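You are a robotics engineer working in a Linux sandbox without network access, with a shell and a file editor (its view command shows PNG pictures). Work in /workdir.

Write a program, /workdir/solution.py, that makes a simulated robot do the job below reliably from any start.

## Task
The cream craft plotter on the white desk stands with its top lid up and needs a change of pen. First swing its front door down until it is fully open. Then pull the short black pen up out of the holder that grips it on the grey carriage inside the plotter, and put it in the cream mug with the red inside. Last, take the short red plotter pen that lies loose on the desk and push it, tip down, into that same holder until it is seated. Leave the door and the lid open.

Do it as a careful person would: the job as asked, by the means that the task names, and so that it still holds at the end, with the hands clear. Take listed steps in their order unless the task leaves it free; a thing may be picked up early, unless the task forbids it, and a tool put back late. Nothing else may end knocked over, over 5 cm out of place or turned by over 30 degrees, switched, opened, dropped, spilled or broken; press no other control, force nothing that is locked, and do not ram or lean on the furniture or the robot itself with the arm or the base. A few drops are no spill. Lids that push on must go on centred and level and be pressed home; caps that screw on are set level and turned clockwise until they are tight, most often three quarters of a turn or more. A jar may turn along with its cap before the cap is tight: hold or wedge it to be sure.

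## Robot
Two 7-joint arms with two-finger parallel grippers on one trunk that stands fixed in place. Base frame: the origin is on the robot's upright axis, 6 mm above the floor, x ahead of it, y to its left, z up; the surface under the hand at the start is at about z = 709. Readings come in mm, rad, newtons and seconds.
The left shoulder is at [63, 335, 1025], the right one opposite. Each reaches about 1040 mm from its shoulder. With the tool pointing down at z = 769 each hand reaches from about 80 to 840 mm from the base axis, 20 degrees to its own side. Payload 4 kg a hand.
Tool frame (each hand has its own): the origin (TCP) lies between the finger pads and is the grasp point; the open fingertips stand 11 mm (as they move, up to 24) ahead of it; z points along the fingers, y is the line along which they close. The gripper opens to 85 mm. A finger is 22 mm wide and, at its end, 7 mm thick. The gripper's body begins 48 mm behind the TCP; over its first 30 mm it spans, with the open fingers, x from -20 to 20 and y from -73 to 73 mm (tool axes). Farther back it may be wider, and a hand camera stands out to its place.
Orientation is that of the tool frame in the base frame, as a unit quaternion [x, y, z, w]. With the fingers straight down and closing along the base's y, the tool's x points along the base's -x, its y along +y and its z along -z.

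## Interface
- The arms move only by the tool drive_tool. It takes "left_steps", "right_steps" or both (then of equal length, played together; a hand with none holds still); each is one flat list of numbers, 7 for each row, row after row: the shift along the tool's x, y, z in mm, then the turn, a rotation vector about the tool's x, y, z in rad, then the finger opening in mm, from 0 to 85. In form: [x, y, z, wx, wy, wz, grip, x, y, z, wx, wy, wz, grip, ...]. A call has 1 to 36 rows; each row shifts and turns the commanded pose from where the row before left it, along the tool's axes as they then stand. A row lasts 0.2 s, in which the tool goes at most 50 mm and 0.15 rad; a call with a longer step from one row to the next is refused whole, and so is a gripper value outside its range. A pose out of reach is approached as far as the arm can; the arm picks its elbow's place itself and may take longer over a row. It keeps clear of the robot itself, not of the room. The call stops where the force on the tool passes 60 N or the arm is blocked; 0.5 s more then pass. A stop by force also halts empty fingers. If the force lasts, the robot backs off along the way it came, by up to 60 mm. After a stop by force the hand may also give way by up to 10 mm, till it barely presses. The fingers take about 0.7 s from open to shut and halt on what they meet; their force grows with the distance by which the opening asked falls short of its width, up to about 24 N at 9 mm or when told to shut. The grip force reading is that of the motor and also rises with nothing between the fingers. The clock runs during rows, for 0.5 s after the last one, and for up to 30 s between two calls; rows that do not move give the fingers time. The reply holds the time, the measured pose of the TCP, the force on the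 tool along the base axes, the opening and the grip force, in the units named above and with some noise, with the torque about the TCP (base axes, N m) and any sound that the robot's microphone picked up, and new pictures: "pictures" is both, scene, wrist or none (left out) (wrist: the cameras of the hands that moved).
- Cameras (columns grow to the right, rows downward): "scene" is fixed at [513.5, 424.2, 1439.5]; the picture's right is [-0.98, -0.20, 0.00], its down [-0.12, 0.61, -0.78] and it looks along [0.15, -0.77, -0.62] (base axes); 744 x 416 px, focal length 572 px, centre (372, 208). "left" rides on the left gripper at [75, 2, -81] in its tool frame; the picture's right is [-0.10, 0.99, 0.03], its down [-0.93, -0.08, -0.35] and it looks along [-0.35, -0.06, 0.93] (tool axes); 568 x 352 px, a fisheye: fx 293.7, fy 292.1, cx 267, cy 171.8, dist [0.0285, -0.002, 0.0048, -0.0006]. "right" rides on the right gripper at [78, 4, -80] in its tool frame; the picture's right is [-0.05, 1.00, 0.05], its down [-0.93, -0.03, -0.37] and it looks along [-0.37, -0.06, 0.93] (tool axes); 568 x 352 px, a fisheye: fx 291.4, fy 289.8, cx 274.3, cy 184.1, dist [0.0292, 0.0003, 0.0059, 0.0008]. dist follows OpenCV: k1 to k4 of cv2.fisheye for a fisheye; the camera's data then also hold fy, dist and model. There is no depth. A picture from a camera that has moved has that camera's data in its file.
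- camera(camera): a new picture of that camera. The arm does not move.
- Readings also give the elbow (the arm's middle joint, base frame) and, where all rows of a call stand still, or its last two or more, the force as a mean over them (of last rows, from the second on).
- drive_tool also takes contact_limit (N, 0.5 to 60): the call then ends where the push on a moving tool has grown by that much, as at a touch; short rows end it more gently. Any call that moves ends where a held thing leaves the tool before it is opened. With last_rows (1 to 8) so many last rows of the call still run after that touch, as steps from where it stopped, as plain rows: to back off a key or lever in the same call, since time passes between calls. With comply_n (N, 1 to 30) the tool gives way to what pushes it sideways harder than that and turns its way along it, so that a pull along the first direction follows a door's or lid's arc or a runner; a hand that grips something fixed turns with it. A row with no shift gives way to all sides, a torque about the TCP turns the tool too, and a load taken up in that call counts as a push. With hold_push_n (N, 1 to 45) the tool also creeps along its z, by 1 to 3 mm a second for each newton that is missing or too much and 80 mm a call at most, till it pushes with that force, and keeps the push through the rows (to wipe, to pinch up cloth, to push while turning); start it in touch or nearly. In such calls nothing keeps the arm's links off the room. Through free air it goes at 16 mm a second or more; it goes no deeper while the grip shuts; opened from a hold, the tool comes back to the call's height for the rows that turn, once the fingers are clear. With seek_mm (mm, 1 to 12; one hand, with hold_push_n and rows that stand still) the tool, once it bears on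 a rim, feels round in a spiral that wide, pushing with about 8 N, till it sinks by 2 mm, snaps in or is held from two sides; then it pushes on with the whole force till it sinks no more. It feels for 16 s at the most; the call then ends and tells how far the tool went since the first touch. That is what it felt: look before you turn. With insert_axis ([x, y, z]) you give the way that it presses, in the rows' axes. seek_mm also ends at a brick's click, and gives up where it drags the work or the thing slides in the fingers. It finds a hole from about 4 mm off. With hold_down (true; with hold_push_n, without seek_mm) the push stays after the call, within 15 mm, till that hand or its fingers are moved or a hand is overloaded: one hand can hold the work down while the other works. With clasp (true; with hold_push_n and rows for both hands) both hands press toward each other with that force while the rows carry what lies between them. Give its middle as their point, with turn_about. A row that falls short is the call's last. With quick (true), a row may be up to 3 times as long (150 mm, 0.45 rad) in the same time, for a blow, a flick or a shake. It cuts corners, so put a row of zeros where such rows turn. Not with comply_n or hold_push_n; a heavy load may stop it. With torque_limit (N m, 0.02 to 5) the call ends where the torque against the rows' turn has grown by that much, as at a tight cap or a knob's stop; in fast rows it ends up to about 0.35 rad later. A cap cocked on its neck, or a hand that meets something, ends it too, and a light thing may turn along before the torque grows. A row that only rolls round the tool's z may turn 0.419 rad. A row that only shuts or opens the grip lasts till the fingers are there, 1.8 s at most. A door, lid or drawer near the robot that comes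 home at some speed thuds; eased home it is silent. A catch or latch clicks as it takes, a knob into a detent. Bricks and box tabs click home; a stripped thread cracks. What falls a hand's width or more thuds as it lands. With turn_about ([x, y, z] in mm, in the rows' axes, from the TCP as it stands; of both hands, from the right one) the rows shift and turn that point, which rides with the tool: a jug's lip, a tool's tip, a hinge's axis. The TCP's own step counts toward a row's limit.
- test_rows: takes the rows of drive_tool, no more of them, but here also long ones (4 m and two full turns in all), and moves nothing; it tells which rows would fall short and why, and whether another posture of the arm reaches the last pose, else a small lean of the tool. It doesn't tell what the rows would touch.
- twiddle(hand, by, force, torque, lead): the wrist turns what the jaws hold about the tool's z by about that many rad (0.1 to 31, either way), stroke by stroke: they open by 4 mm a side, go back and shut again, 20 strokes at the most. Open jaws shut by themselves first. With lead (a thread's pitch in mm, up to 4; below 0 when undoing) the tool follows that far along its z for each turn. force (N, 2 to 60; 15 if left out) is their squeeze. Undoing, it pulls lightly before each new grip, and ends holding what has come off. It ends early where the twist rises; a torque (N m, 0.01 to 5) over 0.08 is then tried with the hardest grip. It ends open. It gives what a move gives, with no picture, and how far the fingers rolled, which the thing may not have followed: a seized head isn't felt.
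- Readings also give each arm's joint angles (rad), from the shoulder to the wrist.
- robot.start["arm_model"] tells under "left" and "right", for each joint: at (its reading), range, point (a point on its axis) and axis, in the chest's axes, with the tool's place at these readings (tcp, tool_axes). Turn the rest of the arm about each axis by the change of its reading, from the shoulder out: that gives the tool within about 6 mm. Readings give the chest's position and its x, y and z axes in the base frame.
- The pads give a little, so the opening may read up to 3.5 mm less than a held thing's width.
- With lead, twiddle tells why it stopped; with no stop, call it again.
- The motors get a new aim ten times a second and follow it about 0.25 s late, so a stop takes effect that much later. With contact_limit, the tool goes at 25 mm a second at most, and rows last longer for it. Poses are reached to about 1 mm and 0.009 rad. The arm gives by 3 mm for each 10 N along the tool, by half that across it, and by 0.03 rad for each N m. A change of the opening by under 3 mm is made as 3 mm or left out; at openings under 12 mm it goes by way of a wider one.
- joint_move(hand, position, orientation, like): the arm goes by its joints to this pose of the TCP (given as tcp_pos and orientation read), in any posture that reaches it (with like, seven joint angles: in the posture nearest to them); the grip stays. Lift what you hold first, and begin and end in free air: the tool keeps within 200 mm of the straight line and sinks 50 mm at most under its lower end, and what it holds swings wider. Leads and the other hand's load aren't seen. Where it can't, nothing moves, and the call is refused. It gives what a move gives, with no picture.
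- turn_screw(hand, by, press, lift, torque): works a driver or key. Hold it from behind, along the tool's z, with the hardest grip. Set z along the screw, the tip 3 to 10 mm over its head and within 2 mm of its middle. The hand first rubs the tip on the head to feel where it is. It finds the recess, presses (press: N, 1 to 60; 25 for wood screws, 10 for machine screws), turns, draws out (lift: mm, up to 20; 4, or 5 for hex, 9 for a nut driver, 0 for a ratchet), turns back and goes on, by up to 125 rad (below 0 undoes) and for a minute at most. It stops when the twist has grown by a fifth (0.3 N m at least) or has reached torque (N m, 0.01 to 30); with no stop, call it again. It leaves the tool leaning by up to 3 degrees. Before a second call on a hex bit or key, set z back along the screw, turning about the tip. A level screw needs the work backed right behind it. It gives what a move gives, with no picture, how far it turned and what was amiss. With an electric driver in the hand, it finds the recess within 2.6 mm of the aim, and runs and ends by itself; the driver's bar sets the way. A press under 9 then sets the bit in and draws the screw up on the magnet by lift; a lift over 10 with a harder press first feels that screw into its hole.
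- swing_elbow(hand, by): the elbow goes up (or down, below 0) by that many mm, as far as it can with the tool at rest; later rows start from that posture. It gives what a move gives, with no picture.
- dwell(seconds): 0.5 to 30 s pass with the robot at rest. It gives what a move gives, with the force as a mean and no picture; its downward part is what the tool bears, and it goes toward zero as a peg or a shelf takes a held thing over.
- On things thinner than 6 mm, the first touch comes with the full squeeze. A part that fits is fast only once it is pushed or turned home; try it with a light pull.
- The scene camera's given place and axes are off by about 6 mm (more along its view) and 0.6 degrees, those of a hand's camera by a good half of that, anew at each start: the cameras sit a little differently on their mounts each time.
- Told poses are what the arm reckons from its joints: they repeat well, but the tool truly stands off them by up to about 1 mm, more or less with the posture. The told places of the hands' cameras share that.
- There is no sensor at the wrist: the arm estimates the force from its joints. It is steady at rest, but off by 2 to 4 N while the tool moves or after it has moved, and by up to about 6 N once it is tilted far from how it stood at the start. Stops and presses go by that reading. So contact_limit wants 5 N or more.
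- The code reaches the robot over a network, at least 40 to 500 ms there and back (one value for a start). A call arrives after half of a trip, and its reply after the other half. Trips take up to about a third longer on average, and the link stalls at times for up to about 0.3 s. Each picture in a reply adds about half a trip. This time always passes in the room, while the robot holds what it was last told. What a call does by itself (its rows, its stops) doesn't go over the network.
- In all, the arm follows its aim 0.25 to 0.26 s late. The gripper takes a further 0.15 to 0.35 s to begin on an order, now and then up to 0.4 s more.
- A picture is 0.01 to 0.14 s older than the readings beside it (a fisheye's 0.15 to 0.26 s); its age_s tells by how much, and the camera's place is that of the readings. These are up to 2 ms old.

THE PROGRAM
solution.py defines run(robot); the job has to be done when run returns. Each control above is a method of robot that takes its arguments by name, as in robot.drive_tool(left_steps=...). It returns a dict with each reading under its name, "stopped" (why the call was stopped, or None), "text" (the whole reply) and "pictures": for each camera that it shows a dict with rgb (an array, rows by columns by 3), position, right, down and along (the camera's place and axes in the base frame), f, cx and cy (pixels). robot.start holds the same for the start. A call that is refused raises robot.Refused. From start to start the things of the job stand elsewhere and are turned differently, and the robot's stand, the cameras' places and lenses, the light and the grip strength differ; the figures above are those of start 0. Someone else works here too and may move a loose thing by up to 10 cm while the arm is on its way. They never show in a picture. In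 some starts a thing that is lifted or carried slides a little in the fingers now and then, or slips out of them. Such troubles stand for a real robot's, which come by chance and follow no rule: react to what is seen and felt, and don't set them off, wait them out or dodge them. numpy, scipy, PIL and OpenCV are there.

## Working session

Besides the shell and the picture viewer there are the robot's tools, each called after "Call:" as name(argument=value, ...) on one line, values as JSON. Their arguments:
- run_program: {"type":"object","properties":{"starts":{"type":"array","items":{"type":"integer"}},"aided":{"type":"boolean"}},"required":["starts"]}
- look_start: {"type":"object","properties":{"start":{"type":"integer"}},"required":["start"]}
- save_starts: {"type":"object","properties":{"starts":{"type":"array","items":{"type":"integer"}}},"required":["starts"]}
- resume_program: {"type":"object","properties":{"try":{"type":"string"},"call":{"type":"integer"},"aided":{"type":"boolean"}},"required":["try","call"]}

Start 0 reads:
time_s: 0.0
left_tcp_pos: [373.1, 48.6, 1036.9]
left_orientation: [0.0, 1.0, 0.0, 0.0]
left_contact_force: [0.0, 0.0, 0.0]
left_ft_torque: [0.0, 0.0, 0.0]
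left_opening: 85.1
left_grip_force: 0.0
left_joint angles: [0.531, 0.298, -0.269, 1.545, 0.08, 1.309, 2.334]
left_elbow: [167.9, 273.1, 1427.0]
right_tcp_pos: [455.4, -296.6, 1094.8]
right_orientation: [0.0, 1.0, 0.001, 0.001]
right_contact_force: [0.0, 0.0, 0.0]
right_ft_torque: [0.0, 0.0, 0.0]
right_opening: 85.1
right_grip_force: 0.0
right_joint angles: [-0.777, 0.588, -1.515, 1.447, 0.59, 1.641, 2.461]
right_elbow: [215.1, -497.9, 1377.9]
chest position: [0.1, 0.1, 1024.8]
chest axes: [[1.0, -0.0001, 0.0], [0.0001, 1.0, 0.0], [0.0, 0.0, 1.0]]
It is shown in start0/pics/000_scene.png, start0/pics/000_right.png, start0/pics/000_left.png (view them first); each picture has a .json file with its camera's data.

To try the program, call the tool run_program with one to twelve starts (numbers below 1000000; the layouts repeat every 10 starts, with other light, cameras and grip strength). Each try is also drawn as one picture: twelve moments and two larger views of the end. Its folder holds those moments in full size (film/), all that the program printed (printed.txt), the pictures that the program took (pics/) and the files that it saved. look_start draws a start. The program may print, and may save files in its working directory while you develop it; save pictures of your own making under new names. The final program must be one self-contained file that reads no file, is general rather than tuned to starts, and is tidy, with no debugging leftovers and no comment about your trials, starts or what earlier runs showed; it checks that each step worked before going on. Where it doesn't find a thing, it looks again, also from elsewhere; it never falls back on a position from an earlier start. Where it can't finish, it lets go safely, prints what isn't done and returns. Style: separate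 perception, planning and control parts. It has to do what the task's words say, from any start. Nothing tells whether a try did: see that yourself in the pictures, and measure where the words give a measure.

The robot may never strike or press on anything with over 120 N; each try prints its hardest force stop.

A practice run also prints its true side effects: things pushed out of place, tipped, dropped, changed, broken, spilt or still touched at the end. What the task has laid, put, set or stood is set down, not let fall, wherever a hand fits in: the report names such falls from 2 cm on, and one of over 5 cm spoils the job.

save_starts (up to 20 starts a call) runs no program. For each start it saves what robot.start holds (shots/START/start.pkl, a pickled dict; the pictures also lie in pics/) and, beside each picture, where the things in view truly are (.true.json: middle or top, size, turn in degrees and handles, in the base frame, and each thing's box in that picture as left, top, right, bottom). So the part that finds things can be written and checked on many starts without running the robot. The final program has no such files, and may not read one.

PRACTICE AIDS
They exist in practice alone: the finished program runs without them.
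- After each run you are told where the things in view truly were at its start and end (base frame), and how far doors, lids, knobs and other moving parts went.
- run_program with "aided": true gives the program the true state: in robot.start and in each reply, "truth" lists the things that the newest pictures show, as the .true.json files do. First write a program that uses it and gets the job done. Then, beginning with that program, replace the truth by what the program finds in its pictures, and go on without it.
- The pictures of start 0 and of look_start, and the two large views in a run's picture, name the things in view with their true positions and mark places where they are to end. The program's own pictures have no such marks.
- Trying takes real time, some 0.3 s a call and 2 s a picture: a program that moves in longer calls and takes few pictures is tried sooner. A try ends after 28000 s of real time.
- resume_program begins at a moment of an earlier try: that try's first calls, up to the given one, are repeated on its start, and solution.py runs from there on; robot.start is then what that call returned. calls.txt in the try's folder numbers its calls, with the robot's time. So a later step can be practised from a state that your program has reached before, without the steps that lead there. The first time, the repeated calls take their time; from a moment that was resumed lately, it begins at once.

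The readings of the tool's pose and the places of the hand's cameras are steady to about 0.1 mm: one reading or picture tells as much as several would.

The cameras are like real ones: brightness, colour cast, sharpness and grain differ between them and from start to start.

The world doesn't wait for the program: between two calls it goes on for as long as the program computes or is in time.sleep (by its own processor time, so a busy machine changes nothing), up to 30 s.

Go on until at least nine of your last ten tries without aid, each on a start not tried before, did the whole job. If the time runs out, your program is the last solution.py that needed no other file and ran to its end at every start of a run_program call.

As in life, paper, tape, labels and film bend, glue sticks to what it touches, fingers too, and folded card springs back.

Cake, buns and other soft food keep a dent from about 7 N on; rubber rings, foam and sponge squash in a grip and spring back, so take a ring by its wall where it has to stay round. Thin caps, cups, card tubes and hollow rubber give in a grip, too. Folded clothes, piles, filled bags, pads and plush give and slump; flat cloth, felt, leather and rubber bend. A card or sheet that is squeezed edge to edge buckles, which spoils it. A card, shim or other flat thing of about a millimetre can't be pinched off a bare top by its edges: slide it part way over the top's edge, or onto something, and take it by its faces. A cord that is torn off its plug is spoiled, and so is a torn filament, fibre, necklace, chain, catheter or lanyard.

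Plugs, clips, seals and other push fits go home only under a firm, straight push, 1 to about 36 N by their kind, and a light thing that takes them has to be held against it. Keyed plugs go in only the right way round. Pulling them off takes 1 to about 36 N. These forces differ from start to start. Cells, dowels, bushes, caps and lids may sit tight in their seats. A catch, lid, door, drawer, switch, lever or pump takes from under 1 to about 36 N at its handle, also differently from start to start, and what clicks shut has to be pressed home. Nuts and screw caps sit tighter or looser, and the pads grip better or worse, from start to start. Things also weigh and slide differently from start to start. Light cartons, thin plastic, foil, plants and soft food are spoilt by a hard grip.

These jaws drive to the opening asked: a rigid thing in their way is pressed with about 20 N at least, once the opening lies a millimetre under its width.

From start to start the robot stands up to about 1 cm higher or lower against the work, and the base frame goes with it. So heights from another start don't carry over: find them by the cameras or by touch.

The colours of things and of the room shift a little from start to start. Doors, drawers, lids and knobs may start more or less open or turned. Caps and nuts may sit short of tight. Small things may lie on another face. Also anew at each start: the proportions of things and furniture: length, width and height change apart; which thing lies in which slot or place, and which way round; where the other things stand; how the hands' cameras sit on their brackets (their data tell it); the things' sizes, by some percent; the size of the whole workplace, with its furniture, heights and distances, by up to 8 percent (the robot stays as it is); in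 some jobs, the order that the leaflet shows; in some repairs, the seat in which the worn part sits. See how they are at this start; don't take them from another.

```bash
cd /workdir && ls -laR . | head -50 && cat start0/pics/*.json; nproc; free -g; python3 -c "import cv2, scipy, numpy; print(cv2.__version__, scipy.__version__, numpy.__version__)"
```

```text
.:
total 16
drwxr-xr-x  4 agent agent 4096 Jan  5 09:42 .
drwxr-xr-x 22 root  root  4096 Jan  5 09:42 ..
drwxr-xr-x  2 agent agent 4096 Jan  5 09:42 pics
drwxr-xr-x  3 agent agent 4096 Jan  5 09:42 start0

./pics:
total 8
drwxr-xr-x 2 agent agent 4096 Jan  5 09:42 .
drwxr-xr-x 4 agent agent 4096 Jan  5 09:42 ..

./start0:
total 12
drwxr-xr-x 3 agent agent 4096 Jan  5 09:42 .
drwxr-xr-x 4 agent agent 4096 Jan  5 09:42 ..
drwxr-xr-x 2 agent agent 4096 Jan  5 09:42 pics

./start0/pics:
total 1056
drwxr-xr-x 2 agent agent   4096 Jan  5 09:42 .
drwxr-xr-x 3 agent agent   4096 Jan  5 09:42 ..
-rw-r--r-- 1 agent agent    272 Jan  1  1970 000_left.json
-rw-r--r-- 1 agent agent 324784 Jan  1  1970 000_left.png
-rw-r--r-- 1 agent agent    271 Jan  1  1970 000_right.json
-rw-r--r-- 1 agent agent 277960 Jan  1  1970 000_right.png
-rw-r--r-- 1 agent agent    195 Jan  1  1970 000_scene.json
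-rw-r--r-- 1 agent agent 451613 Jan  1  1970 000_scene.png
{"position": [298.2, 51.0, 1118.9], "right": [0.0987, 0.9947, -0.0279], "down": [0.9315, -0.0823, 0.3544], "along": [0.3503, -0.061, -0.9347], "f": 293.7, "cx": 267.0, "cy": 171.8, "fy": 292.1, "dist": [0.0285, -0.002, 0.0048, -0.0006], "model": "fisheye", "age_s": 0.226}{"position": [377.8, -292.6, 1175.5], "right": [0.0544, 0.9976, -0.0436], "down": [0.9284, -0.0345, 0.37], "along": [0.3676, -0.0606, -0.928], "f": 291.4, "cx": 274.3, "cy": 184.1, "fy": 289.8, "dist": [0.0292, 0.0003, 0.0059, 0.0008], "model": "fisheye", "age_s": 0.243}{"position": [513.5, 424.2, 1439.5], "right": [-0.9803, -0.1977, 0.0], "down": [-0.1233, 0.6117, -0.7814], "along": [0.1545, -0.766, -0.624], "f": 571.5, "cx": 372.0, "cy": 208.0, "age_s": 0.087}2
               total        used        free      shared  buff/cache   available
Mem:               3           0           3           0           0           3
Swap:              0           0           0
4.12.0 1.16.1 2.3.5
```

View /workdir/start0/pics/000_scene.png

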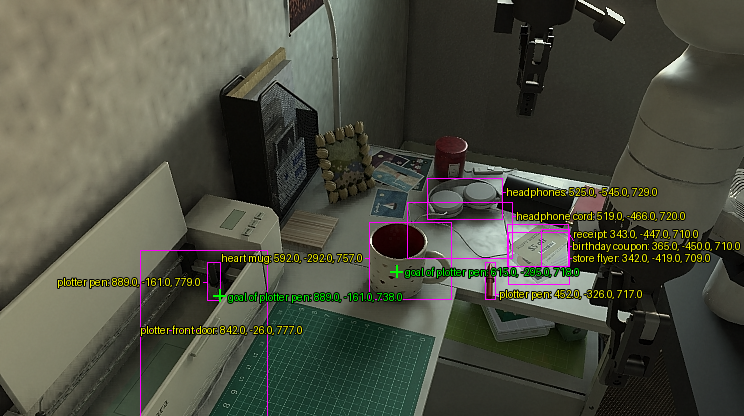

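View /workdir/start0/pics/000_right.png

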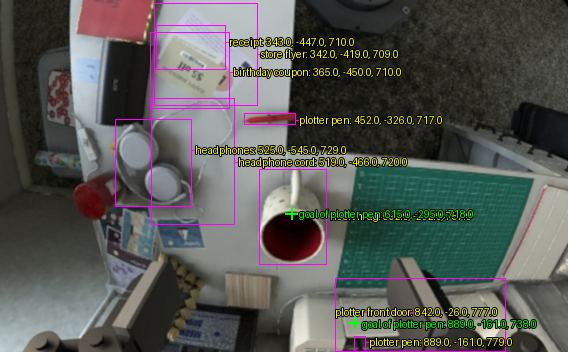

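View /workdir/start0/pics/000_left.png

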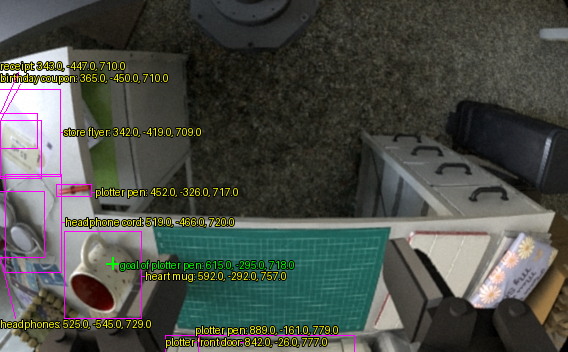

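Call:
save_starts(starts=[0,1,2,3,4,5,6,7,8,9,10,11,12,13,14,15,16,17,18,19])

```text
shots/0: start.pkl, pics/000_scene.true.json, pics/000_right.true.json, pics/000_left.true.json
shots/1: start.pkl, pics/000_scene.true.json, pics/000_right.true.json, pics/000_left.true.json
shots/2: start.pkl, pics/000_scene.true.json, pics/000_right.true.json, pics/000_left.true.json
shots/3: start.pkl, pics/000_scene.true.json, pics/000_right.true.json, pics/000_left.true.json
shots/4: start.pkl, pics/000_scene.true.json, pics/000_right.true.json, pics/000_left.true.json
shots/5: start.pkl, pics/000_scene.true.json, pics/000_right.true.json, pics/000_left.true.json
shots/6: start.pkl, pics/000_scene.true.json, pics/000_right.true.json, pics/000_left.true.json
shots/7: start.pkl, pics/000_scene.true.json, pics/000_right.true.json, pics/000_left.true.json
shots/8: start.pkl, pics/000_scene.true.json, pics/000_right.true.json, pics/000_left.true.json
shots/9: start.pkl, pics/000_scene.true.json, pics/000_right.true.json, pics/000_left.true.json
shots/10: start.pkl, pics/000_scene.true.json, pics/000_right.true.json, pics/000_left.true.json
shots/11: start.pkl, pics/000_scene.true.json, pics/000_right.true.json, pics/000_left.true.json
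shots/12: start.pkl, pics/000_scene.true.json, pics/000_right.true.json, pics/000_left.true.json
shots/13: start.pkl, pics/000_scene.true.json, pics/000_right.true.json, pics/000_left.true.json
shots/14: start.pkl, pics/000_scene.true.json, pics/000_right.true.json, pics/000_left.true.json
shots/15: start.pkl, pics/000_scene.true.json, pics/000_right.true.json, pics/000_left.true.json
shots/16: start.pkl, pics/000_scene.true.json, pics/000_right.true.json, pics/000_left.true.json
shots/17: start.pkl, pics/000_scene.true.json, pics/000_right.true.json, pics/000_left.true.json
shots/18: start.pkl, pics/000_scene.true.json, pics/000_right.true.json, pics/000_left.true.json
shots/19: start.pkl, pics/000_scene.true.json, pics/000_right.true.json, pics/000_left.true.json
```

Call:
look_start(start=1)

```text
time_s: 0.0
left_tcp_pos: [526.2, 135.6, 993.4]
left_orientation: [0.0, 1.0, 0.0, 0.0]
left_contact_force: [0.0, 0.0, 0.0]
left_ft_torque: [0.0, 0.0, 0.0]
left_opening: 85.1
left_grip_force: 0.0
left_joint angles: [0.023, 0.59, -0.649, 1.339, 0.353, 1.328, 2.468]
left_elbow: [291.1, 331.0, 1376.1]
right_tcp_pos: [415.0, -197.5, 1095.9]
right_orientation: [0.0, 1.0, 0.0, 0.0]
right_contact_force: [0.0, 0.0, 0.0]
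right_ft_torque: [0.0, 0.0, 0.0]
right_opening: 85.1
right_grip_force: 0.0
right_joint angles: [-0.501, 0.361, -1.215, 1.499, 0.339, 1.515, 2.431]
right_elbow: [181.2, -407.1, 1421.1]
chest position: [-0.1, -0.0, 1024.8]
chest axes: [[1.0, 0.0, 0.0], [0.0, 1.0, 0.0], [0.0, 0.0, 1.0]]
pictures: runs/002_start1/pics/000_scene.png, runs/002_start1/pics/000_right.png, runs/002_start1/pics/000_left.png
```

```bash
cd /workdir && ls -R shots/0; cat shots/0/pics/000_scene.true.json; echo; cat shots/1/pics/000_right.true.json; python3 -c "
import pickle
s=pickle.load(open('shots/0/start.pkl','rb'))
for k,v in s.items():
    if k=='pictures':
        for c,d in v.items(): print(c,{a:(b.shape if a=='rgb' else b) for a,b in d.items()})
    else: print(k,repr(v))
"
```

```text
shots/0:
pics
start.pkl

shots/0/pics:
000_left.json
000_left.png
000_left.true.json
000_right.json
000_right.png
000_right.true.json
000_scene.json
000_scene.png
000_scene.true.json
{"time_s": 0.0, "things": [{"name": "plotter front door", "centre": [842.0, -26.0, 777.0], "handles": [[832.0, -26.0, 821.0]], "moves": "turns", "axis": [-0.1, -0.99, 0.0], "pivot": [841.0, -31.0, 728.0], "now": 0.0, "shut_open": [0.0, 88.0], "box": [140, 250, 267, 416]}, {"name": "plotter pen", "centre": [889.0, -161.0, 779.0], "size": [17.0, 17.0, 82.0], "yaw": -96.0, "tilt": 0, "foot_top_z": [738.0, 820.0], "box": [207, 262, 220, 300]}, {"name": "heart mug", "centre": [592.0, -292.0, 757.0], "size": [144.0, 98.0, 96.0], "yaw": 173.0, "tilt": 0, "foot_top_z": [709.0, 805.0], "box": [369, 222, 451, 299]}, {"name": "plotter pen", "centre": [452.0, -326.0, 717.0], "size": [17.0, 17.0, 82.0], "yaw": -10.0, "tilt": 95, "foot_top_z": [702.0, 731.0], "box": [485, 262, 495, 299]}, {"name": "pen holder", "top": [889.0, -161.0, 738.0],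 "size": [12.0, 12.0], "yaw": -96.0}, {"name": "headphone cord", "centre": [519.0, -466.0, 720.0], "corners": [[618.0, -460.0, 731.0], [445.0, -390.0, 717.0], [438.0, -500.0, 733.0], [538.0, -541.0, 711.0]], "top_z": 738.0, "box": [407, 202, 512, 258]}, {"name": "store flyer", "centre": [342.0, -419.0, 709.0], "corners": [[422.0, -401.0, 709.0], [367.0, -341.0, 709.0], [261.0, -437.0, 709.0], [316.0, -497.0, 709.0]], "top_z": 710.0, "own_corners": [[367.0, -341.0, 709.0], [261.0, -437.0, 709.0], [316.0, -497.0, 709.0], [422.0, -401.0, 709.0]], "lies_open": 1.0, "box": [508, 232, 569, 284]}, {"name": "birthday coupon", "centre": [365.0, -450.0, 710.0], "corners": [[424.0, -427.0, 709.0], [370.0, -387.0, 710.0], [306.0, -473.0, 710.0], [360.0, -512.0, 709.0]], "top_z": 711.0, "own_corners": [[370.0, -387.0, 710.0], [306.0, -473.0, 710.0], [360.0, -512.0, 709.0], [424.0, -427.0, 709.0]], "lies_open": 1.0, "box": [507, 224, 568, 266]}, {"name": "receipt", "centre": [343.0, -447.0, 710.0], "corners": [[393.0, -420.0, 709.0], [348.0, -391.0, 710.0], [293.0, -474.0, 710.0], [337.0, -503.0, 709.0]], "top_z": 710.0, "own_corners": [[348.0, -391.0, 710.0], [293.0, -474.0, 710.0], [337.0, -503.0, 709.0], [393.0, -420.0, 709.0]], "lies_open": 1.0, "box": [541, 229, 569, 266]}, {"name": "headphones", "centre": [525.0, -545.0, 729.0], "size": [154.0, 97.0, 27.0], "yaw": 28.0, "tilt": 175, "foot_top_z": [709.0, 749.0], "box": [427, 178, 502, 219]}]}
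{"time_s": 0.0, "things": [{"name": "plotter front door", "centre": [802.0, 55.0, 750.0], "handles": [[792.0, 55.0, 794.0]], "moves": "turns", "axis": [-0.07, -1.0, 0.0], "pivot": [801.0, 50.0, 703.0], "now": 0.0, "shut_open": [0.0, 88.0], "box": [320, 261, 472, 325]}, {"name": "plotter pen", "centre": [851.0, -74.0, 752.0], "size": [16.0, 16.0, 79.0], "yaw": -94.0, "tilt": 0, "foot_top_z": [712.0, 792.0], "box": [331, 306, 340, 322]}, {"name": "heart mug", "centre": [549.0, -197.0, 733.0], "size": [131.0, 88.0, 97.0], "yaw": -5.0, "tilt": 0, "foot_top_z": [685.0, 782.0], "box": [267, 138, 324, 215]}, {"name": "plotter pen", "centre": [416.0, -311.0, 692.0], "size": [16.0, 16.0, 79.0], "yaw": -15.0, "tilt": 93, "foot_top_z": [680.0, 705.0], "box": [215, 84, 259, 104]}, {"name": "pen holder", "top": [851.0, -74.0, 712.0], "size": [11.0, 11.0], "yaw": -94.0}, {"name": "grid craft mat", "centre": [652.0, 85.0, 686.0], "size": [398.0, 275.0, 2.0], "yaw": -94.0, "tilt": 0, "foot_top_z": [685.0, 687.0], "box": [318, 150, 513, 284]}, {"name": "tablet cover", "centre": [678.0, 403.0, 695.0], "handles": [[665.0, 315.0, 696.0]], "moves": "turns", "axis": [-0.99, 0.15, 0.0], "pivot": [692.0, 495.0, 693.0], "now": -0.0, "shut_open": [0.0, 150.0], "box": [475, 191, 569, 284]}, {"name": "vinyl scraper card", "centre": [883.0, 259.0, 789.0], "size": [33.0, 3.0, 79.0], "yaw": -101.0, "tilt": 37, "foot_top_z": [755.0, 822.0]}, {"name": "weeding pick", "centre": [898.0, 239.0, 805.0], "size": [10.0, 10.0, 110.0], "yaw": -109.0, "tilt": 27, "foot_top_z": [753.0, 857.0]}, {"name": "plotter lid", "centre": [929.0, 46.0, 870.0], "handles": [[920.0, -98.0, 933.0]], "moves": "turns", "axis": [0.07, 1.0, 0.0], "pivot": [927.0, 40.0, 807.0], "now": 92.0, "shut_open": [0.0, 92.0], "box": [309, 325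, 472, 409]}, {"name": "tablet", "centre": [678.0, 403.0, 689.0], "size": [185.0, 8.0, 248.0], "yaw": -99.0, "tilt": 90, "foot_top_z": [685.0, 693.0], "box": [474, 188, 568, 272]}, {"name": "lamp head", "centre": [841.0, -257.0, 1162.0], "handles": [[842.0, -233.0, 1166.0]], "moves": "turns", "axis": [-1.0, 0.07, 0.0], "pivot": [832.0, -369.0, 1144.0], "now": 0.0, "shut_open": [-20.0, 35.0]}, {"name": "headphone cord", "centre": [459.0, -342.0, 687.0], "corners": [[497.0, -467.0, 687.0], [439.0, -230.0, 686.0], [400.0, -248.0, 686.0], [481.0, -472.0, 688.0]], "top_z": 690.0, "box": [155, 86, 285, 147]}, {"name": "plotter power key", "centre": [815.0, -137.0, 811.0], "handles": [[815.0, -137.0, 813.0]], "moves": "slides", "axis": [0.0, 0.0, -1.0], "now": -0.0, "shut_open": [0.0, 2.0], "box": [306, 313, 315, 319]}, {"name": "store flyer", "centre": [328.0, -339.0, 685.0], "corners": [[405.0, -320.0, 685.0], [351.0, -263.0, 685.0], [251.0, -359.0, 685.0], [305.0, -416.0, 685.0]], "top_z": 686.0, "own_corners": [[351.0, -263.0, 685.0], [251.0, -359.0, 685.0], [305.0, -416.0, 685.0], [405.0, -320.0, 685.0]], "lies_open": 1.0, "box": [179, -5, 269, 91]}, {"name": "birthday coupon", "centre": [352.0, -368.0, 686.0], "corners": [[409.0, -346.0, 685.0], [357.0, -307.0, 685.0], [295.0, -390.0, 686.0], [346.0, -429.0, 685.0]], "top_z": 687.0, "own_corners": [[357.0, -307.0, 685.0], [295.0, -390.0, 686.0], [346.0, -429.0, 685.0], [409.0, -346.0, 685.0]], "lies_open": 1.0, "box": [173, 20, 244, 89]}]}stopped None
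text 'time_s: 0.0\nleft_tcp_pos: [373.1, 48.6, 1036.9]\nleft_orientation: [0.0, 1.0, 0.0, 0.0]\nleft_contact_force: [0.0, 0.0, 0.0]\nleft_ft_torque: [0.0, 0.0, 0.0]\nleft_opening: 85.1\nleft_grip_force: 0.0\nleft_joint angles: [0.531, 0.298, -0.269, 1.545, 0.08, 1.309, 2.334]\nleft_elbow: [167.9, 273.1, 1427.0]\nright_tcp_pos: [455.4, -296.6, 1094.8]\nright_orientation: [0.0, 1.0, 0.001, 0.001]\nright_contact_force: [0.0, 0.0, 0.0]\nright_ft_torque: [0.0, 0.0, 0.0]\nright_opening: 85.1\nright_grip_force: 0.0\nright_joint angles: [-0.777, 0.588, -1.515, 1.447, 0.59, 1.641, 2.461]\nright_elbow: [215.1, -497.9, 1377.9]\nchest position: [0.1, 0.1, 1024.8]\nchest axes: [[1.0, -0.0001, 0.0], [0.0001, 1.0, 0.0], [0.0, 0.0, 1.0]]'
time_s 0.0
left_tcp_pos [373.1, 48.6, 1036.9]
left_orientation [0.0, 1.0, 0.0, 0.0]
left_contact_force [0.0, 0.0, 0.0]
left_ft_torque [0.0, 0.0, 0.0]
left_opening 85.1
left_grip_force 0.0
left_joint angles [0.531, 0.298, -0.269, 1.545, 0.08, 1.309, 2.334]
left_elbow [167.9, 273.1, 1427.0]
right_tcp_pos [455.4, -296.6, 1094.8]
right_orientation [0.0, 1.0, 0.001, 0.001]
right_contact_force [0.0, 0.0, 0.0]
right_ft_torque [0.0, 0.0, 0.0]
right_opening 85.1
right_grip_force 0.0
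right_joint angles [-0.777, 0.588, -1.515, 1.447, 0.59, 1.641, 2.461]
right_elbow [215.1, -497.9, 1377.9]
chest position [0.1, 0.1, 1024.8]
chest axes [[1.0, -0.0001, 0.0], [0.0001, 1.0, 0.0], [0.0, 0.0, 1.0]]
scene {'position': array([ 513.5,  424.2, 1439.5]), 'right': array([-0.9803, -0.1977,  0.    ]), 'down': array([-0.1233,  0.6117, -0.7814]), 'along': array([ 0.1545, -0.766 , -0.624 ]), 'f': 571.5, 'cx': 372.0, 'cy': 208.0, 'age_s': 0.087, 'rgb': (416, 744, 3)}
right {'position': array([ 377.8, -292.6, 1175.5]), 'right': array([ 0.0544,  0.9976, -0.0436]), 'down': array([ 0.9284, -0.0345,  0.37  ]), 'along': array([ 0.3676, -0.0606, -0.928 ]), 'f': 291.4, 'cx': 274.3, 'cy': 184.1, 'fy': 289.8, 'dist': array([0.0292, 0.0003, 0.0059, 0.0008]), 'model': 'fisheye', 'age_s': 0.243, 'rgb': (352, 568, 3)}
left {'position': array([ 298.2,   51. , 1118.9]), 'right': array([ 0.0987,  0.9947, -0.0279]), 'down': array([ 0.9315, -0.0823,  0.3544]), 'along': array([ 0.3503, -0.061 , -0.9347]), 'f': 293.7, 'cx': 267.0, 'cy': 171.8, 'fy': 292.1, 'dist': array([ 0.0285, -0.002 ,  0.0048, -0.0006]), 'model': 'fisheye', 'age_s': 0.226, 'rgb': (352, 568, 3)}
arm_model {'left': {'at': [0.53058, 0.29863, -0.26861, 1.54479, 0.08098, 1.30917, 2.33263], 'range': [[-3.05433, 3.05433], [-2.19911, 2.19911], [-3.05433, 3.05433], [0.03491, 2.53073], [-3.05433, 3.05433], [-2.04204, 2.04204], [-3.05433, 3.05433]], 'point': [[60.0, 330.0, -128.4], [62.7, 334.6, 0.0], [119.3, 308.8, 201.1], [168.2, 273.0, 402.6], [302.7, 122.9, 349.2], [373.2, 48.7, 321.8], [373.1, 48.6, 154.3]], 'axis': [[0.0, 0.0, -1.0], [0.506, 0.8625, 0.0], [0.2538, -0.1489, 0.9557], [0.7066, 0.7033, -0.0781], [0.6669, -0.6988, -0.2588], [0.7234, 0.6904, 0.0], [0.0, 0.0, -1.0]], 'slides': [False, False, False, False, False, False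, False], 'tcp': [373.1, 48.6, 12.3], 'tool_axes': [[-1.0, -0.0001, 0.0], [-0.0001, 1.0, 0.0], [0.0, 0.0, -1.0]]}, 'right': {'at': [-0.77685, 0.58887, -1.51547, 1.4474, 0.58992, 1.64078, 2.46179], 'range': [[-3.05433, 3.05433], [-2.19911, 2.19911], [-3.05433, 3.05433], [0.03491, 2.53073], [-3.05433, 3.05433], [-2.04204, 2.04204], [-3.05433, 3.05433]], 'point': [[60.0, -330.0, -128.4], [56.2, -333.8, 0.0], [135.1, -420.3, 174.9], [214.9, -498.3, 353.4], [373.1, -363.7, 371.9], [455.2, -297.2, 379.6], [455.4, -296.8, 212.1]], 'axis': [[0.0, 0.0, 1.0], [0.701, 0.7131, 0.0], [-0.3961, 0.3894, -0.8315], [-0.5534, 0.6214, 0.5546], [-0.7759, -0.6267, -0.072], [-0.6283, 0.778, -0.0003], [-0.0017, -0.0011, 1.0]], 'slides': [False, False, False, False, False, False, False], 'tcp': [455.6, -296.7, 70.1], 'tool_axes': [[-1.0, 0.0004, -0.0017], [0.0004, 1.0, 0.0011], [0.0017, 0.0011, -1.0]]}}
```

View /workdir/runs/002_start1/pics/000_scene.png

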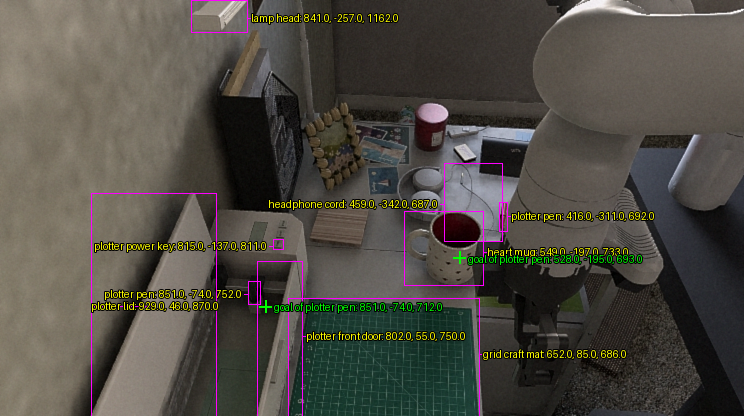

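```bash
cd /workdir && mkdir -p dev && cat > dev/tab.py <<'E'
import json,pickle,glob,numpy as np,cv2
for s in range(20):
    st=pickle.load(open(f'shots/{s}/start.pkl','rb'))
    T={}
    for f in glob.glob(f'shots/{s}/pics/*.true.json'):
        for t in json.load(open(f))['things']:
            n=t['name']
            if n=='plotter pen': n+= '_black' if t['tilt']<30 else '_red'
            T[n]=t
    print('==',s,'L',st['left_tcp_pos'],'R',st['right_tcp_pos'],'cam',st['pictures']['scene']['position'],st['pictures']['scene']['along'],st['pictures']['scene']['f'])
    for n in ['plotter front door','plotter pen_black','pen holder','plotter pen_red','heart mug','plotter lid','lamp head']:
        if n in T: print('  ',n,{k:v for k,v in T[n].items() if k not in('name','box','moves')})
    if s<3: print(sorted(T))
for c in ['scene','right','left']:
    ims=[pickle.load(open(f'shots/{s}/start.pkl','rb'))['pictures'][c]['rgb'][:,:,::-1] for s in range(12)]
    ims=[cv2.resize(i,(620,347)) for i in ims]
    cv2.imwrite(f'dev/all_{c}.png',np.vstack([np.hstack(ims[i:i+3]) for i in range(0,12,3)]))
E
python3 dev/tab.py
```

```text
== 0 L [373.1, 48.6, 1036.9] R [455.4, -296.6, 1094.8] cam [ 513.5  424.2 1439.5] [ 0.1545 -0.766  -0.624 ] 571.5
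   plotter front door {'centre': [842.0, -26.0, 777.0], 'handles': [[832.0, -26.0, 821.0]], 'axis': [-0.1, -0.99, 0.0], 'pivot': [841.0, -31.0, 728.0], 'now': 0.0, 'shut_open': [0.0, 88.0]}
   plotter pen_black {'centre': [889.0, -161.0, 779.0], 'size': [17.0, 17.0, 82.0], 'yaw': -96.0, 'tilt': 0, 'foot_top_z': [738.0, 820.0]}
   pen holder {'top': [889.0, -161.0, 738.0], 'size': [12.0, 12.0], 'yaw': -96.0}
   plotter pen_red {'centre': [452.0, -326.0, 717.0], 'size': [17.0, 17.0, 82.0], 'yaw': -10.0, 'tilt': 95, 'foot_top_z': [702.0, 731.0]}
   heart mug {'centre': [592.0, -292.0, 757.0], 'size': [144.0, 98.0, 96.0], 'yaw': 173.0, 'tilt': 0, 'foot_top_z': [709.0, 805.0]}
['birthday coupon', 'headphone cord', 'headphones', 'heart mug', 'pen holder', 'plotter front door', 'plotter pen_black', 'plotter pen_red', 'receipt', 'store flyer']
== 1 L [526.2, 135.6, 993.4] R [415.0, -197.5, 1095.9] cam [ 674.7  434.3 1461.3] [ 0.0111 -0.6978 -0.7162] 558.5
   plotter front door {'centre': [802.0, 55.0, 750.0], 'handles': [[792.0, 55.0, 794.0]], 'axis': [-0.07, -1.0, 0.0], 'pivot': [801.0, 50.0, 703.0], 'now': 0.0, 'shut_open': [0.0, 88.0]}
   plotter pen_black {'centre': [851.0, -74.0, 752.0], 'size': [16.0, 16.0, 79.0], 'yaw': -94.0, 'tilt': 0, 'foot_top_z': [712.0, 792.0]}
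   pen holder {'top': [851.0, -74.0, 712.0], 'size': [11.0, 11.0], 'yaw': -94.0}
   plotter pen_red {'centre': [416.0, -311.0, 692.0], 'size': [16.0, 16.0, 79.0], 'yaw': -15.0, 'tilt': 93, 'foot_top_z': [680.0, 705.0]}
   heart mug {'centre': [549.0, -197.0, 733.0], 'size': [131.0, 88.0, 97.0], 'yaw': -5.0, 'tilt': 0, 'foot_top_z': [685.0, 782.0]}
   plotter lid {'centre': [929.0, 46.0, 870.0], 'handles': [[920.0, -98.0, 933.0]], 'axis': [0.07, 1.0, 0.0], 'pivot': [927.0, 40.0, 807.0], 'now': 92.0, 'shut_open': [0.0, 92.0]}
   lamp head {'centre': [841.0, -257.0, 1162.0], 'handles': [[842.0, -233.0, 1166.0]], 'axis': [-1.0, 0.07, 0.0], 'pivot': [832.0, -369.0, 1144.0], 'now': 0.0, 'shut_open': [-20.0, 35.0]}
['birthday coupon', 'grid craft mat', 'headphone cord', 'heart mug', 'lamp head', 'pen holder', 'plotter front door', 'plotter lid', 'plotter pen_black', 'plotter pen_red', 'plotter power key', 'store flyer', 'tablet', 'tablet cover', 'vinyl scraper card', 'weeding pick']
== 2 L [276.7, 600.3, 1089.8] R [446.8, -107.5, 1060.2] cam [ 261.5  722.8 1747.9] [ 0.4447 -0.5935 -0.6708] 571.5
   plotter front door {'centre': [822.0, 279.0, 797.0], 'handles': [[815.0, 272.0, 843.0]], 'axis': [0.66, -0.75, 0.0], 'pivot': [825.0, 274.0, 747.0], 'now': 0.0, 'shut_open': [0.0, 88.0]}
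   plotter pen_black {'centre': [956.0, 220.0, 799.0], 'size': [17.0, 17.0, 84.0], 'yaw': -49.0, 'tilt': 0, 'foot_top_z': [757.0, 841.0]}
   pen holder {'top': [956.0, 220.0, 757.0], 'size': [12.0, 12.0], 'yaw': -49.0}
   plotter pen_red {'centre': [821.0, -276.0, 736.0], 'size': [17.0, 17.0, 84.0], 'yaw': 41.0, 'tilt': 94, 'foot_top_z': [722.0, 750.0]}
   heart mug {'centre': [843.0, -91.0, 781.0], 'size': [133.0, 90.0, 106.0], 'yaw': 43.0, 'tilt': 0, 'foot_top_z': [728.0, 834.0]}
['charging cable plug', 'drawing pad', 'heart mug', 'padded floral pouch', 'pen holder', 'plotter front door', 'plotter pen_black', 'plotter pen_red', 'spiral coloring book', 'stiff dust cover', 'tablet', 'tablet cover']
== 3 L [435.8, 146.5, 1103.8] R [485.6, -244.3, 1028.3] cam [ 654.9  434.4 1558.8] [-0.042  -0.6284 -0.7767] 559.8
   plotter front door {'centre': [796.0, 108.0, 790.0], 'handles': [[786.0, 107.0, 835.0]], 'axis': [0.04, -1.0, 0.0], 'pivot': [796.0, 102.0, 741.0], 'now': 0.0, 'shut_open': [0.0, 88.0]}
   plotter pen_black {'centre': [863.0, -20.0, 792.0], 'size': [17.0, 17.0, 83.0], 'yaw': -88.0, 'tilt': 0, 'foot_top_z': [751.0, 833.0]}
   pen holder {'top': [863.0, -20.0, 751.0], 'size': [12.0, 12.0], 'yaw': -88.0}
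   plotter pen_red {'centre': [445.0, -248.0, 730.0], 'size': [17.0, 17.0, 83.0], 'yaw': 8.0, 'tilt': 95, 'foot_top_z': [715.0, 744.0]}
   heart mug {'centre': [635.0, -191.0, 768.0], 'size': [137.0, 93.0, 91.0], 'yaw': -132.0, 'tilt': 0, 'foot_top_z': [722.0, 813.0]}
== 4 L [437.9, 142.0, 1106.5] R [410.4, -207.2, 1118.4] cam [ 788.6  585.  1401.8] [-0.1703 -0.7972 -0.5793] 544.7
   plotter front door {'centre': [897.0, 71.0, 776.0], 'handles': [[888.0, 70.0, 820.0]], 'axis': [-0.06, -1.0, 0.0], 'pivot': [897.0, 65.0, 727.0], 'now': 0.0, 'shut_open': [0.0, 88.0]}
   plotter pen_black {'centre': [951.0, -61.0, 778.0], 'size': [17.0, 17.0, 82.0], 'yaw': -93.0, 'tilt': 0, 'foot_top_z': [737.0, 818.0]}
   pen holder {'top': [951.0, -61.0, 737.0], 'size': [12.0, 12.0], 'yaw': -93.0}
   plotter pen_red {'centre': [515.0, -245.0, 716.0], 'size': [17.0, 17.0, 82.0], 'yaw': 0.0, 'tilt': 95, 'foot_top_z': [702.0, 731.0]}
   heart mug {'centre': [725.0, -190.0, 760.0], 'size': [129.0, 87.0, 103.0], 'yaw': 153.0, 'tilt': 0, 'foot_top_z': [708.0, 811.0]}
== 5 L [473.1, 267.1, 1087.3] R [438.1, -139.2, 1098.0] cam [ 499.1  826.1 1750.9] [ 0.2305 -0.6951 -0.681 ] 571.5
   plotter front door {'centre': [912.0, 165.0, 782.0], 'handles': [[903.0, 163.0, 827.0]], 'axis': [0.08, -1.0, 0.0], 'pivot': [913.0, 159.0, 733.0], 'now': 0.0, 'shut_open': [0.0, 88.0]}
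   plotter pen_black {'centre': [984.0, 40.0, 784.0], 'size': [17.0, 17.0, 83.0], 'yaw': -85.0, 'tilt': 0, 'foot_top_z': [743.0, 825.0]}
   pen holder {'top': [984.0, 40.0, 743.0], 'size': [12.0, 12.0], 'yaw': -85.0}
   plotter pen_red {'centre': [576.0, -205.0, 722.0], 'size': [17.0, 17.0, 83.0], 'yaw': -1.0, 'tilt': 95, 'foot_top_z': [707.0, 737.0]}
   heart mug {'centre': [703.0, -121.0, 760.0], 'size': [138.0, 93.0, 91.0], 'yaw': -14.0, 'tilt': 0, 'foot_top_z': [714.0, 805.0]}
== 6 L [478.6, 257.4, 1039.5] R [445.4, -116.3, 1048.8] cam [ 399.8  557.7 1510.2] [ 0.5233 -0.5785 -0.6257] 571.5
   plotter front door {'centre': [857.0, 232.0, 775.0], 'handles': [[850.0, 225.0, 820.0]], 'axis': [0.69, -0.73, 0.0], 'pivot': [861.0, 228.0, 727.0], 'now': 0.0, 'shut_open': [0.0, 88.0]}
   plotter pen_black {'centre': [989.0, 180.0, 777.0], 'size': [17.0, 17.0, 82.0], 'yaw': -47.0, 'tilt': 0, 'foot_top_z': [736.0, 818.0]}
   pen holder {'top': [989.0, 180.0, 736.0], 'size': [12.0, 12.0], 'yaw': -47.0}
   plotter pen_red {'centre': [824.0, -263.0, 716.0], 'size': [17.0, 17.0, 82.0], 'yaw': 42.0, 'tilt': 95, 'foot_top_z': [701.0, 730.0]}
   heart mug {'centre': [877.0, -131.0, 759.0], 'size': [146.0, 99.0, 102.0], 'yaw': -135.0, 'tilt': 0, 'foot_top_z': [708.0, 810.0]}
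== 7 L [468.2, 276.2, 1070.3] R [433.6, -152.5, 1121.0] cam [ 719.2  960.6 1578.1] [-0.0635 -0.8244 -0.5625] 571.5
   plotter front door {'centre': [809.0, 187.0, 772.0], 'handles': [[799.0, 186.0, 817.0]], 'axis': [0.11, -0.99, 0.0], 'pivot': [809.0, 182.0, 724.0], 'now': 0.0, 'shut_open': [0.0, 88.0]}
   plotter pen_black {'centre': [883.0, 66.0, 774.0], 'size': [17.0, 17.0, 81.0], 'yaw': -84.0, 'tilt': 0, 'foot_top_z': [733.0, 815.0]}
   pen holder {'top': [883.0, 66.0, 733.0], 'size': [12.0, 12.0], 'yaw': -84.0}
   plotter pen_red {'centre': [499.0, -254.0, 713.0], 'size': [17.0, 17.0, 81.0], 'yaw': 6.0, 'tilt': 94, 'foot_top_z': [699.0, 726.0]}
   heart mug {'centre': [611.0, -120.0, 756.0], 'size': [142.0, 96.0, 102.0], 'yaw': 12.0, 'tilt': 0, 'foot_top_z': [705.0, 807.0]}
== 8 L [513.5, 179.4, 1046.6] R [491.4, -232.4, 1026.1] cam [ 608.2  942.8 1482.2] [ 0.1033 -0.8639 -0.493 ] 571.5
   plotter front door {'centre': [839.0, 161.0, 775.0], 'handles': [[830.0, 159.0, 819.0]], 'axis': [0.12, -0.99, 0.0], 'pivot': [840.0, 155.0, 727.0], 'now': 0.0, 'shut_open': [0.0, 88.0]}
   plotter pen_black {'centre': [915.0, 41.0, 777.0], 'size': [17.0, 17.0, 81.0], 'yaw': -83.0, 'tilt': 0, 'foot_top_z': [736.0, 817.0]}
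   pen holder {'top': [915.0, 41.0, 736.0], 'size': [12.0, 12.0], 'yaw': -83.0}
   plotter pen_red {'centre': [538.0, -282.0, 716.0], 'size': [17.0, 17.0, 81.0], 'yaw': 7.0, 'tilt': 94, 'foot_top_z': [703.0, 729.0]}
   heart mug {'centre': [646.0, -144.0, 757.0], 'size': [130.0, 88.0, 99.0], 'yaw': 165.0, 'tilt': 0, 'foot_top_z': [708.0, 807.0]}
== 9 L [420.8, 186.0, 1094.3] R [432.7, -155.5, 1126.0] cam [ 629.   478.9 1560.4] [ 0.0066 -0.6544 -0.7561] 571.5
   plotter front door {'centre': [843.0, 116.0, 797.0], 'handles': [[833.0, 115.0, 843.0]], 'axis': [-0.04, -1.0, 0.0], 'pivot': [843.0, 110.0, 747.0], 'now': 0.0, 'shut_open': [0.0, 88.0]}
   plotter pen_black {'centre': [901.0, -19.0, 799.0], 'size': [17.0, 17.0, 84.0], 'yaw': -92.0, 'tilt': 0, 'foot_top_z': [757.0, 841.0]}
   pen holder {'top': [901.0, -19.0, 757.0], 'size': [12.0, 12.0], 'yaw': -92.0}
   plotter pen_red {'centre': [463.0, -289.0, 735.0], 'size': [17.0, 17.0, 84.0], 'yaw': -2.0, 'tilt': 94, 'foot_top_z': [722.0, 749.0]}
   heart mug {'centre': [672.0, -140.0, 773.0], 'size': [136.0, 92.0, 92.0], 'yaw': 169.0, 'tilt': 0, 'foot_top_z': [727.0, 820.0]}
== 10 L [449.2, 98.7, 1054.4] R [428.9, -334.2, 1113.1] cam [ 740.3  738.6 1621.9] [-0.0934 -0.7959 -0.5982] 571.5
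   plotter front door {'centre': [842.0, -26.0, 777.0], 'handles': [[832.0, -26.0, 821.0]], 'axis': [-0.1, -0.99, 0.0], 'pivot': [841.0, -31.0, 728.0], 'now': 0.0, 'shut_open': [0.0, 88.0]}
   plotter pen_black {'centre': [889.0, -161.0, 779.0], 'size': [17.0, 17.0, 82.0], 'yaw': -96.0, 'tilt': 0, 'foot_top_z': [738.0, 820.0]}
   pen holder {'top': [889.0, -161.0, 738.0], 'size': [12.0, 12.0], 'yaw': -96.0}
   plotter pen_red {'centre': [452.0, -325.0, 717.0], 'size': [17.0, 17.0, 82.0], 'yaw': -9.0, 'tilt': 95, 'foot_top_z': [702.0, 731.0]}
   heart mug {'centre': [592.0, -292.0, 757.0], 'size': [144.0, 98.0, 96.0], 'yaw': 173.0, 'tilt': 0, 'foot_top_z': [709.0, 805.0]}
== 11 L [441.5, 127.8, 1074.8] R [490.0, -236.5, 1046.9] cam [ 666.   392.6 1499.9] [-0.0744 -0.6401 -0.7647] 546.7
   plotter front door {'centre': [802.0, 55.0, 750.0], 'handles': [[792.0, 55.0, 794.0]], 'axis': [-0.07, -1.0, 0.0], 'pivot': [801.0, 50.0, 703.0], 'now': 0.0, 'shut_open': [0.0, 88.0]}
   plotter pen_black {'centre': [851.0, -75.0, 752.0], 'size': [16.0, 16.0, 79.0], 'yaw': -94.0, 'tilt': 0, 'foot_top_z': [712.0, 792.0]}
   pen holder {'top': [851.0, -75.0, 712.0], 'size': [11.0, 11.0], 'yaw': -94.0}
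   plotter pen_red {'centre': [413.0, -311.0, 692.0], 'size': [16.0, 16.0, 79.0], 'yaw': -13.0, 'tilt': 93, 'foot_top_z': [680.0, 705.0]}
   heart mug {'centre': [549.0, -197.0, 733.0], 'size': [131.0, 88.0, 97.0], 'yaw': -5.0, 'tilt': 0, 'foot_top_z': [685.0, 782.0]}
   lamp head {'centre': [841.0, -257.0, 1162.0], 'handles': [[842.0, -233.0, 1166.0]], 'axis': [-1.0, 0.07, 0.0], 'pivot': [832.0, -370.0, 1144.0], 'now': 0.0, 'shut_open': [-20.0, 35.0]}
== 12 L [382.5, 254.1, 1151.7] R [442.8, -123.3, 1052.4] cam [ 354.8  695.8 1425.4] [ 0.4675 -0.7191 -0.5142] 571.5
   plotter front door {'centre': [822.0, 279.0, 797.0], 'handles': [[815.0, 272.0, 843.0]], 'axis': [0.66, -0.75, 0.0], 'pivot': [825.0, 274.0, 747.0], 'now': 0.0, 'shut_open': [0.0, 88.0]}
   plotter pen_black {'centre': [956.0, 220.0, 799.0], 'size': [17.0, 17.0, 84.0], 'yaw': -49.0, 'tilt': 0, 'foot_top_z': [757.0, 841.0]}
   pen holder {'top': [956.0, 220.0, 757.0], 'size': [12.0, 12.0], 'yaw': -49.0}
   plotter pen_red {'centre': [821.0, -276.0, 736.0], 'size': [17.0, 17.0, 84.0], 'yaw': 41.0, 'tilt': 94, 'foot_top_z': [722.0, 750.0]}
   heart mug {'centre': [843.0, -91.0, 781.0], 'size': [133.0, 90.0, 106.0], 'yaw': 43.0, 'tilt': 0, 'foot_top_z': [728.0, 834.0]}
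== 13 L [418.6, 190.9, 1073.8] R [432.5, -156.0, 1119.4] cam [ 593.2  670.4 1319.2] [ 0.0213 -0.8868 -0.4616] 571.5
   plotter front door {'centre': [796.0, 108.0, 790.0], 'handles': [[786.0, 107.0, 835.0]], 'axis': [0.04, -1.0, 0.0], 'pivot': [796.0, 102.0, 741.0], 'now': 0.0, 'shut_open': [0.0, 88.0]}
   plotter pen_black {'centre': [863.0, -20.0, 792.0], 'size': [17.0, 17.0, 83.0], 'yaw': -88.0, 'tilt': 0, 'foot_top_z': [751.0, 833.0]}
   pen holder {'top': [863.0, -20.0, 751.0], 'size': [12.0, 12.0], 'yaw': -88.0}
   plotter pen_red {'centre': [443.0, -248.0, 730.0], 'size': [17.0, 17.0, 83.0], 'yaw': 7.0, 'tilt': 95, 'foot_top_z': [715.0, 744.0]}
   heart mug {'centre': [635.0, -191.0, 768.0], 'size': [137.0, 93.0, 91.0], 'yaw': -132.0, 'tilt': 0, 'foot_top_z': [722.0, 813.0]}
== 14 L [445.0, 116.2, 1108.4] R [476.1, -261.8, 1051.3] cam [ 436.9  699.7 1744.3] [ 0.2593 -0.6828 -0.683 ] 571.5
   plotter front door {'centre': [897.0, 71.0, 776.0], 'handles': [[888.0, 70.0, 820.0]], 'axis': [-0.06, -1.0, 0.0], 'pivot': [897.0, 65.0, 727.0], 'now': 0.0, 'shut_open': [0.0, 88.0]}
   plotter pen_black {'centre': [951.0, -61.0, 778.0], 'size': [17.0, 17.0, 82.0], 'yaw': -93.0, 'tilt': 0, 'foot_top_z': [737.0, 818.0]}
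   pen holder {'top': [951.0, -61.0, 737.0], 'size': [12.0, 12.0], 'yaw': -93.0}
   plotter pen_red {'centre': [516.0, -245.0, 716.0], 'size': [17.0, 17.0, 82.0], 'yaw': 0.0, 'tilt': 95, 'foot_top_z': [702.0, 731.0]}
   heart mug {'centre': [725.0, -190.0, 760.0], 'size': [129.0, 87.0, 103.0], 'yaw': 153.0, 'tilt': 0, 'foot_top_z': [708.0, 811.0]}
== 15 L [413.5, 200.4, 1106.3] R [493.3, -228.9, 1056.8] cam [ 693.7  609.3 1510.3] [-0.0328 -0.7284 -0.6843] 571.5
   plotter front door {'centre': [912.0, 165.0, 782.0], 'handles': [[903.0, 163.0, 827.0]], 'axis': [0.08, -1.0, 0.0], 'pivot': [913.0, 159.0, 733.0], 'now': 0.0, 'shut_open': [0.0, 88.0]}
   plotter pen_black {'centre': [984.0, 40.0, 784.0], 'size': [17.0, 17.0, 83.0], 'yaw': -85.0, 'tilt': 0, 'foot_top_z': [743.0, 825.0]}
   pen holder {'top': [984.0, 40.0, 743.0], 'size': [12.0, 12.0], 'yaw': -85.0}
   plotter pen_red {'centre': [576.0, -205.0, 722.0], 'size': [17.0, 17.0, 83.0], 'yaw': 11.0, 'tilt': 95, 'foot_top_z': [707.0, 737.0]}
   heart mug {'centre': [703.0, -121.0, 760.0], 'size': [138.0, 93.0, 91.0], 'yaw': -14.0, 'tilt': 0, 'foot_top_z': [714.0, 805.0]}
== 16 L [451.9, 301.3, 1094.8] R [432.1, -157.7, 1101.2] cam [ 361.4  614.7 1476.5] [ 0.5418 -0.6184 -0.5693] 571.5
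   plotter front door {'centre': [857.0, 232.0, 775.0], 'handles': [[850.0, 225.0, 820.0]], 'axis': [0.69, -0.73, 0.0], 'pivot': [861.0, 228.0, 727.0], 'now': 0.0, 'shut_open': [0.0, 88.0]}
   plotter pen_black {'centre': [989.0, 180.0, 777.0], 'size': [17.0, 17.0, 82.0], 'yaw': -47.0, 'tilt': 0, 'foot_top_z': [736.0, 818.0]}
   pen holder {'top': [989.0, 180.0, 736.0], 'size': [12.0, 12.0], 'yaw': -47.0}
   plotter pen_red {'centre': [825.0, -261.0, 716.0], 'size': [17.0, 17.0, 82.0], 'yaw': 48.0, 'tilt': 95, 'foot_top_z': [701.0, 730.0]}
   heart mug {'centre': [877.0, -131.0, 759.0], 'size': [146.0, 99.0, 102.0], 'yaw': -135.0, 'tilt': 0, 'foot_top_z': [708.0, 810.0]}
== 17 L [501.2, 209.5, 1050.9] R [440.9, -131.3, 1053.3] cam [ 650.8  639.3 1341.6] [ 0.0349 -0.8371 -0.5459] 516.0
   plotter front door {'centre': [809.0, 187.0, 772.0], 'handles': [[799.0, 185.0, 817.0]], 'axis': [0.11, -0.99, 0.0], 'pivot': [809.0, 182.0, 724.0], 'now': 0.0, 'shut_open': [0.0, 88.0]}
   plotter pen_black {'centre': [883.0, 66.0, 774.0], 'size': [17.0, 17.0, 81.0], 'yaw': -84.0, 'tilt': 0, 'foot_top_z': [733.0, 815.0]}
   pen holder {'top': [883.0, 66.0, 733.0], 'size': [12.0, 12.0], 'yaw': -84.0}
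   plotter pen_red {'centre': [501.0, -255.0, 713.0], 'size': [17.0, 17.0, 81.0], 'yaw': 6.0, 'tilt': 94, 'foot_top_z': [699.0, 726.0]}
   heart mug {'centre': [611.0, -120.0, 756.0], 'size': [142.0, 96.0, 102.0], 'yaw': 12.0, 'tilt': 0, 'foot_top_z': [705.0, 807.0]}
== 18 L [421.9, 182.6, 1067.8] R [440.2, -132.3, 1091.7] cam [ 487.5  398.4 1578.2] [ 0.2983 -0.519  -0.801 ] 571.5
   plotter front door {'centre': [839.0, 161.0, 775.0], 'handles': [[830.0, 159.0, 819.0]], 'axis': [0.12, -0.99, 0.0], 'pivot': [840.0, 155.0, 727.0], 'now': 0.0, 'shut_open': [0.0, 88.0]}
   plotter pen_black {'centre': [915.0, 41.0, 777.0], 'size': [17.0, 17.0, 81.0], 'yaw': -83.0, 'tilt': 0, 'foot_top_z': [736.0, 817.0]}
   pen holder {'top': [915.0, 41.0, 736.0], 'size': [12.0, 12.0], 'yaw': -83.0}
   plotter pen_red {'centre': [538.0, -282.0, 716.0], 'size': [17.0, 17.0, 81.0], 'yaw': 7.0, 'tilt': 94, 'foot_top_z': [703.0, 729.0]}
   heart mug {'centre': [646.0, -144.0, 757.0], 'size': [130.0, 88.0, 99.0], 'yaw': 165.0, 'tilt': 0, 'foot_top_z': [708.0, 807.0]}
== 19 L [435.2, 146.5, 1130.1] R [422.5, -182.0, 1114.2] cam [ 579.1  875.9 1600.3] [ 0.1009 -0.8123 -0.5745] 571.5
   plotter front door {'centre': [843.0, 116.0, 797.0], 'handles': [[833.0, 115.0, 843.0]], 'axis': [-0.04, -1.0, 0.0], 'pivot': [843.0, 110.0, 747.0], 'now': 0.0, 'shut_open': [0.0, 88.0]}
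   plotter pen_black {'centre': [901.0, -19.0, 799.0], 'size': [17.0, 17.0, 84.0], 'yaw': -92.0, 'tilt': 0, 'foot_top_z': [757.0, 841.0]}
   pen holder {'top': [901.0, -19.0, 757.0], 'size': [12.0, 12.0], 'yaw': -92.0}
   plotter pen_red {'centre': [463.0, -289.0, 735.0], 'size': [17.0, 17.0, 84.0], 'yaw': -2.0, 'tilt': 94, 'foot_top_z': [722.0, 749.0]}
   heart mug {'centre': [672.0, -140.0, 773.0], 'size': [136.0, 92.0, 92.0], 'yaw': 169.0, 'tilt': 0, 'foot_top_z': [727.0, 820.0]}
```

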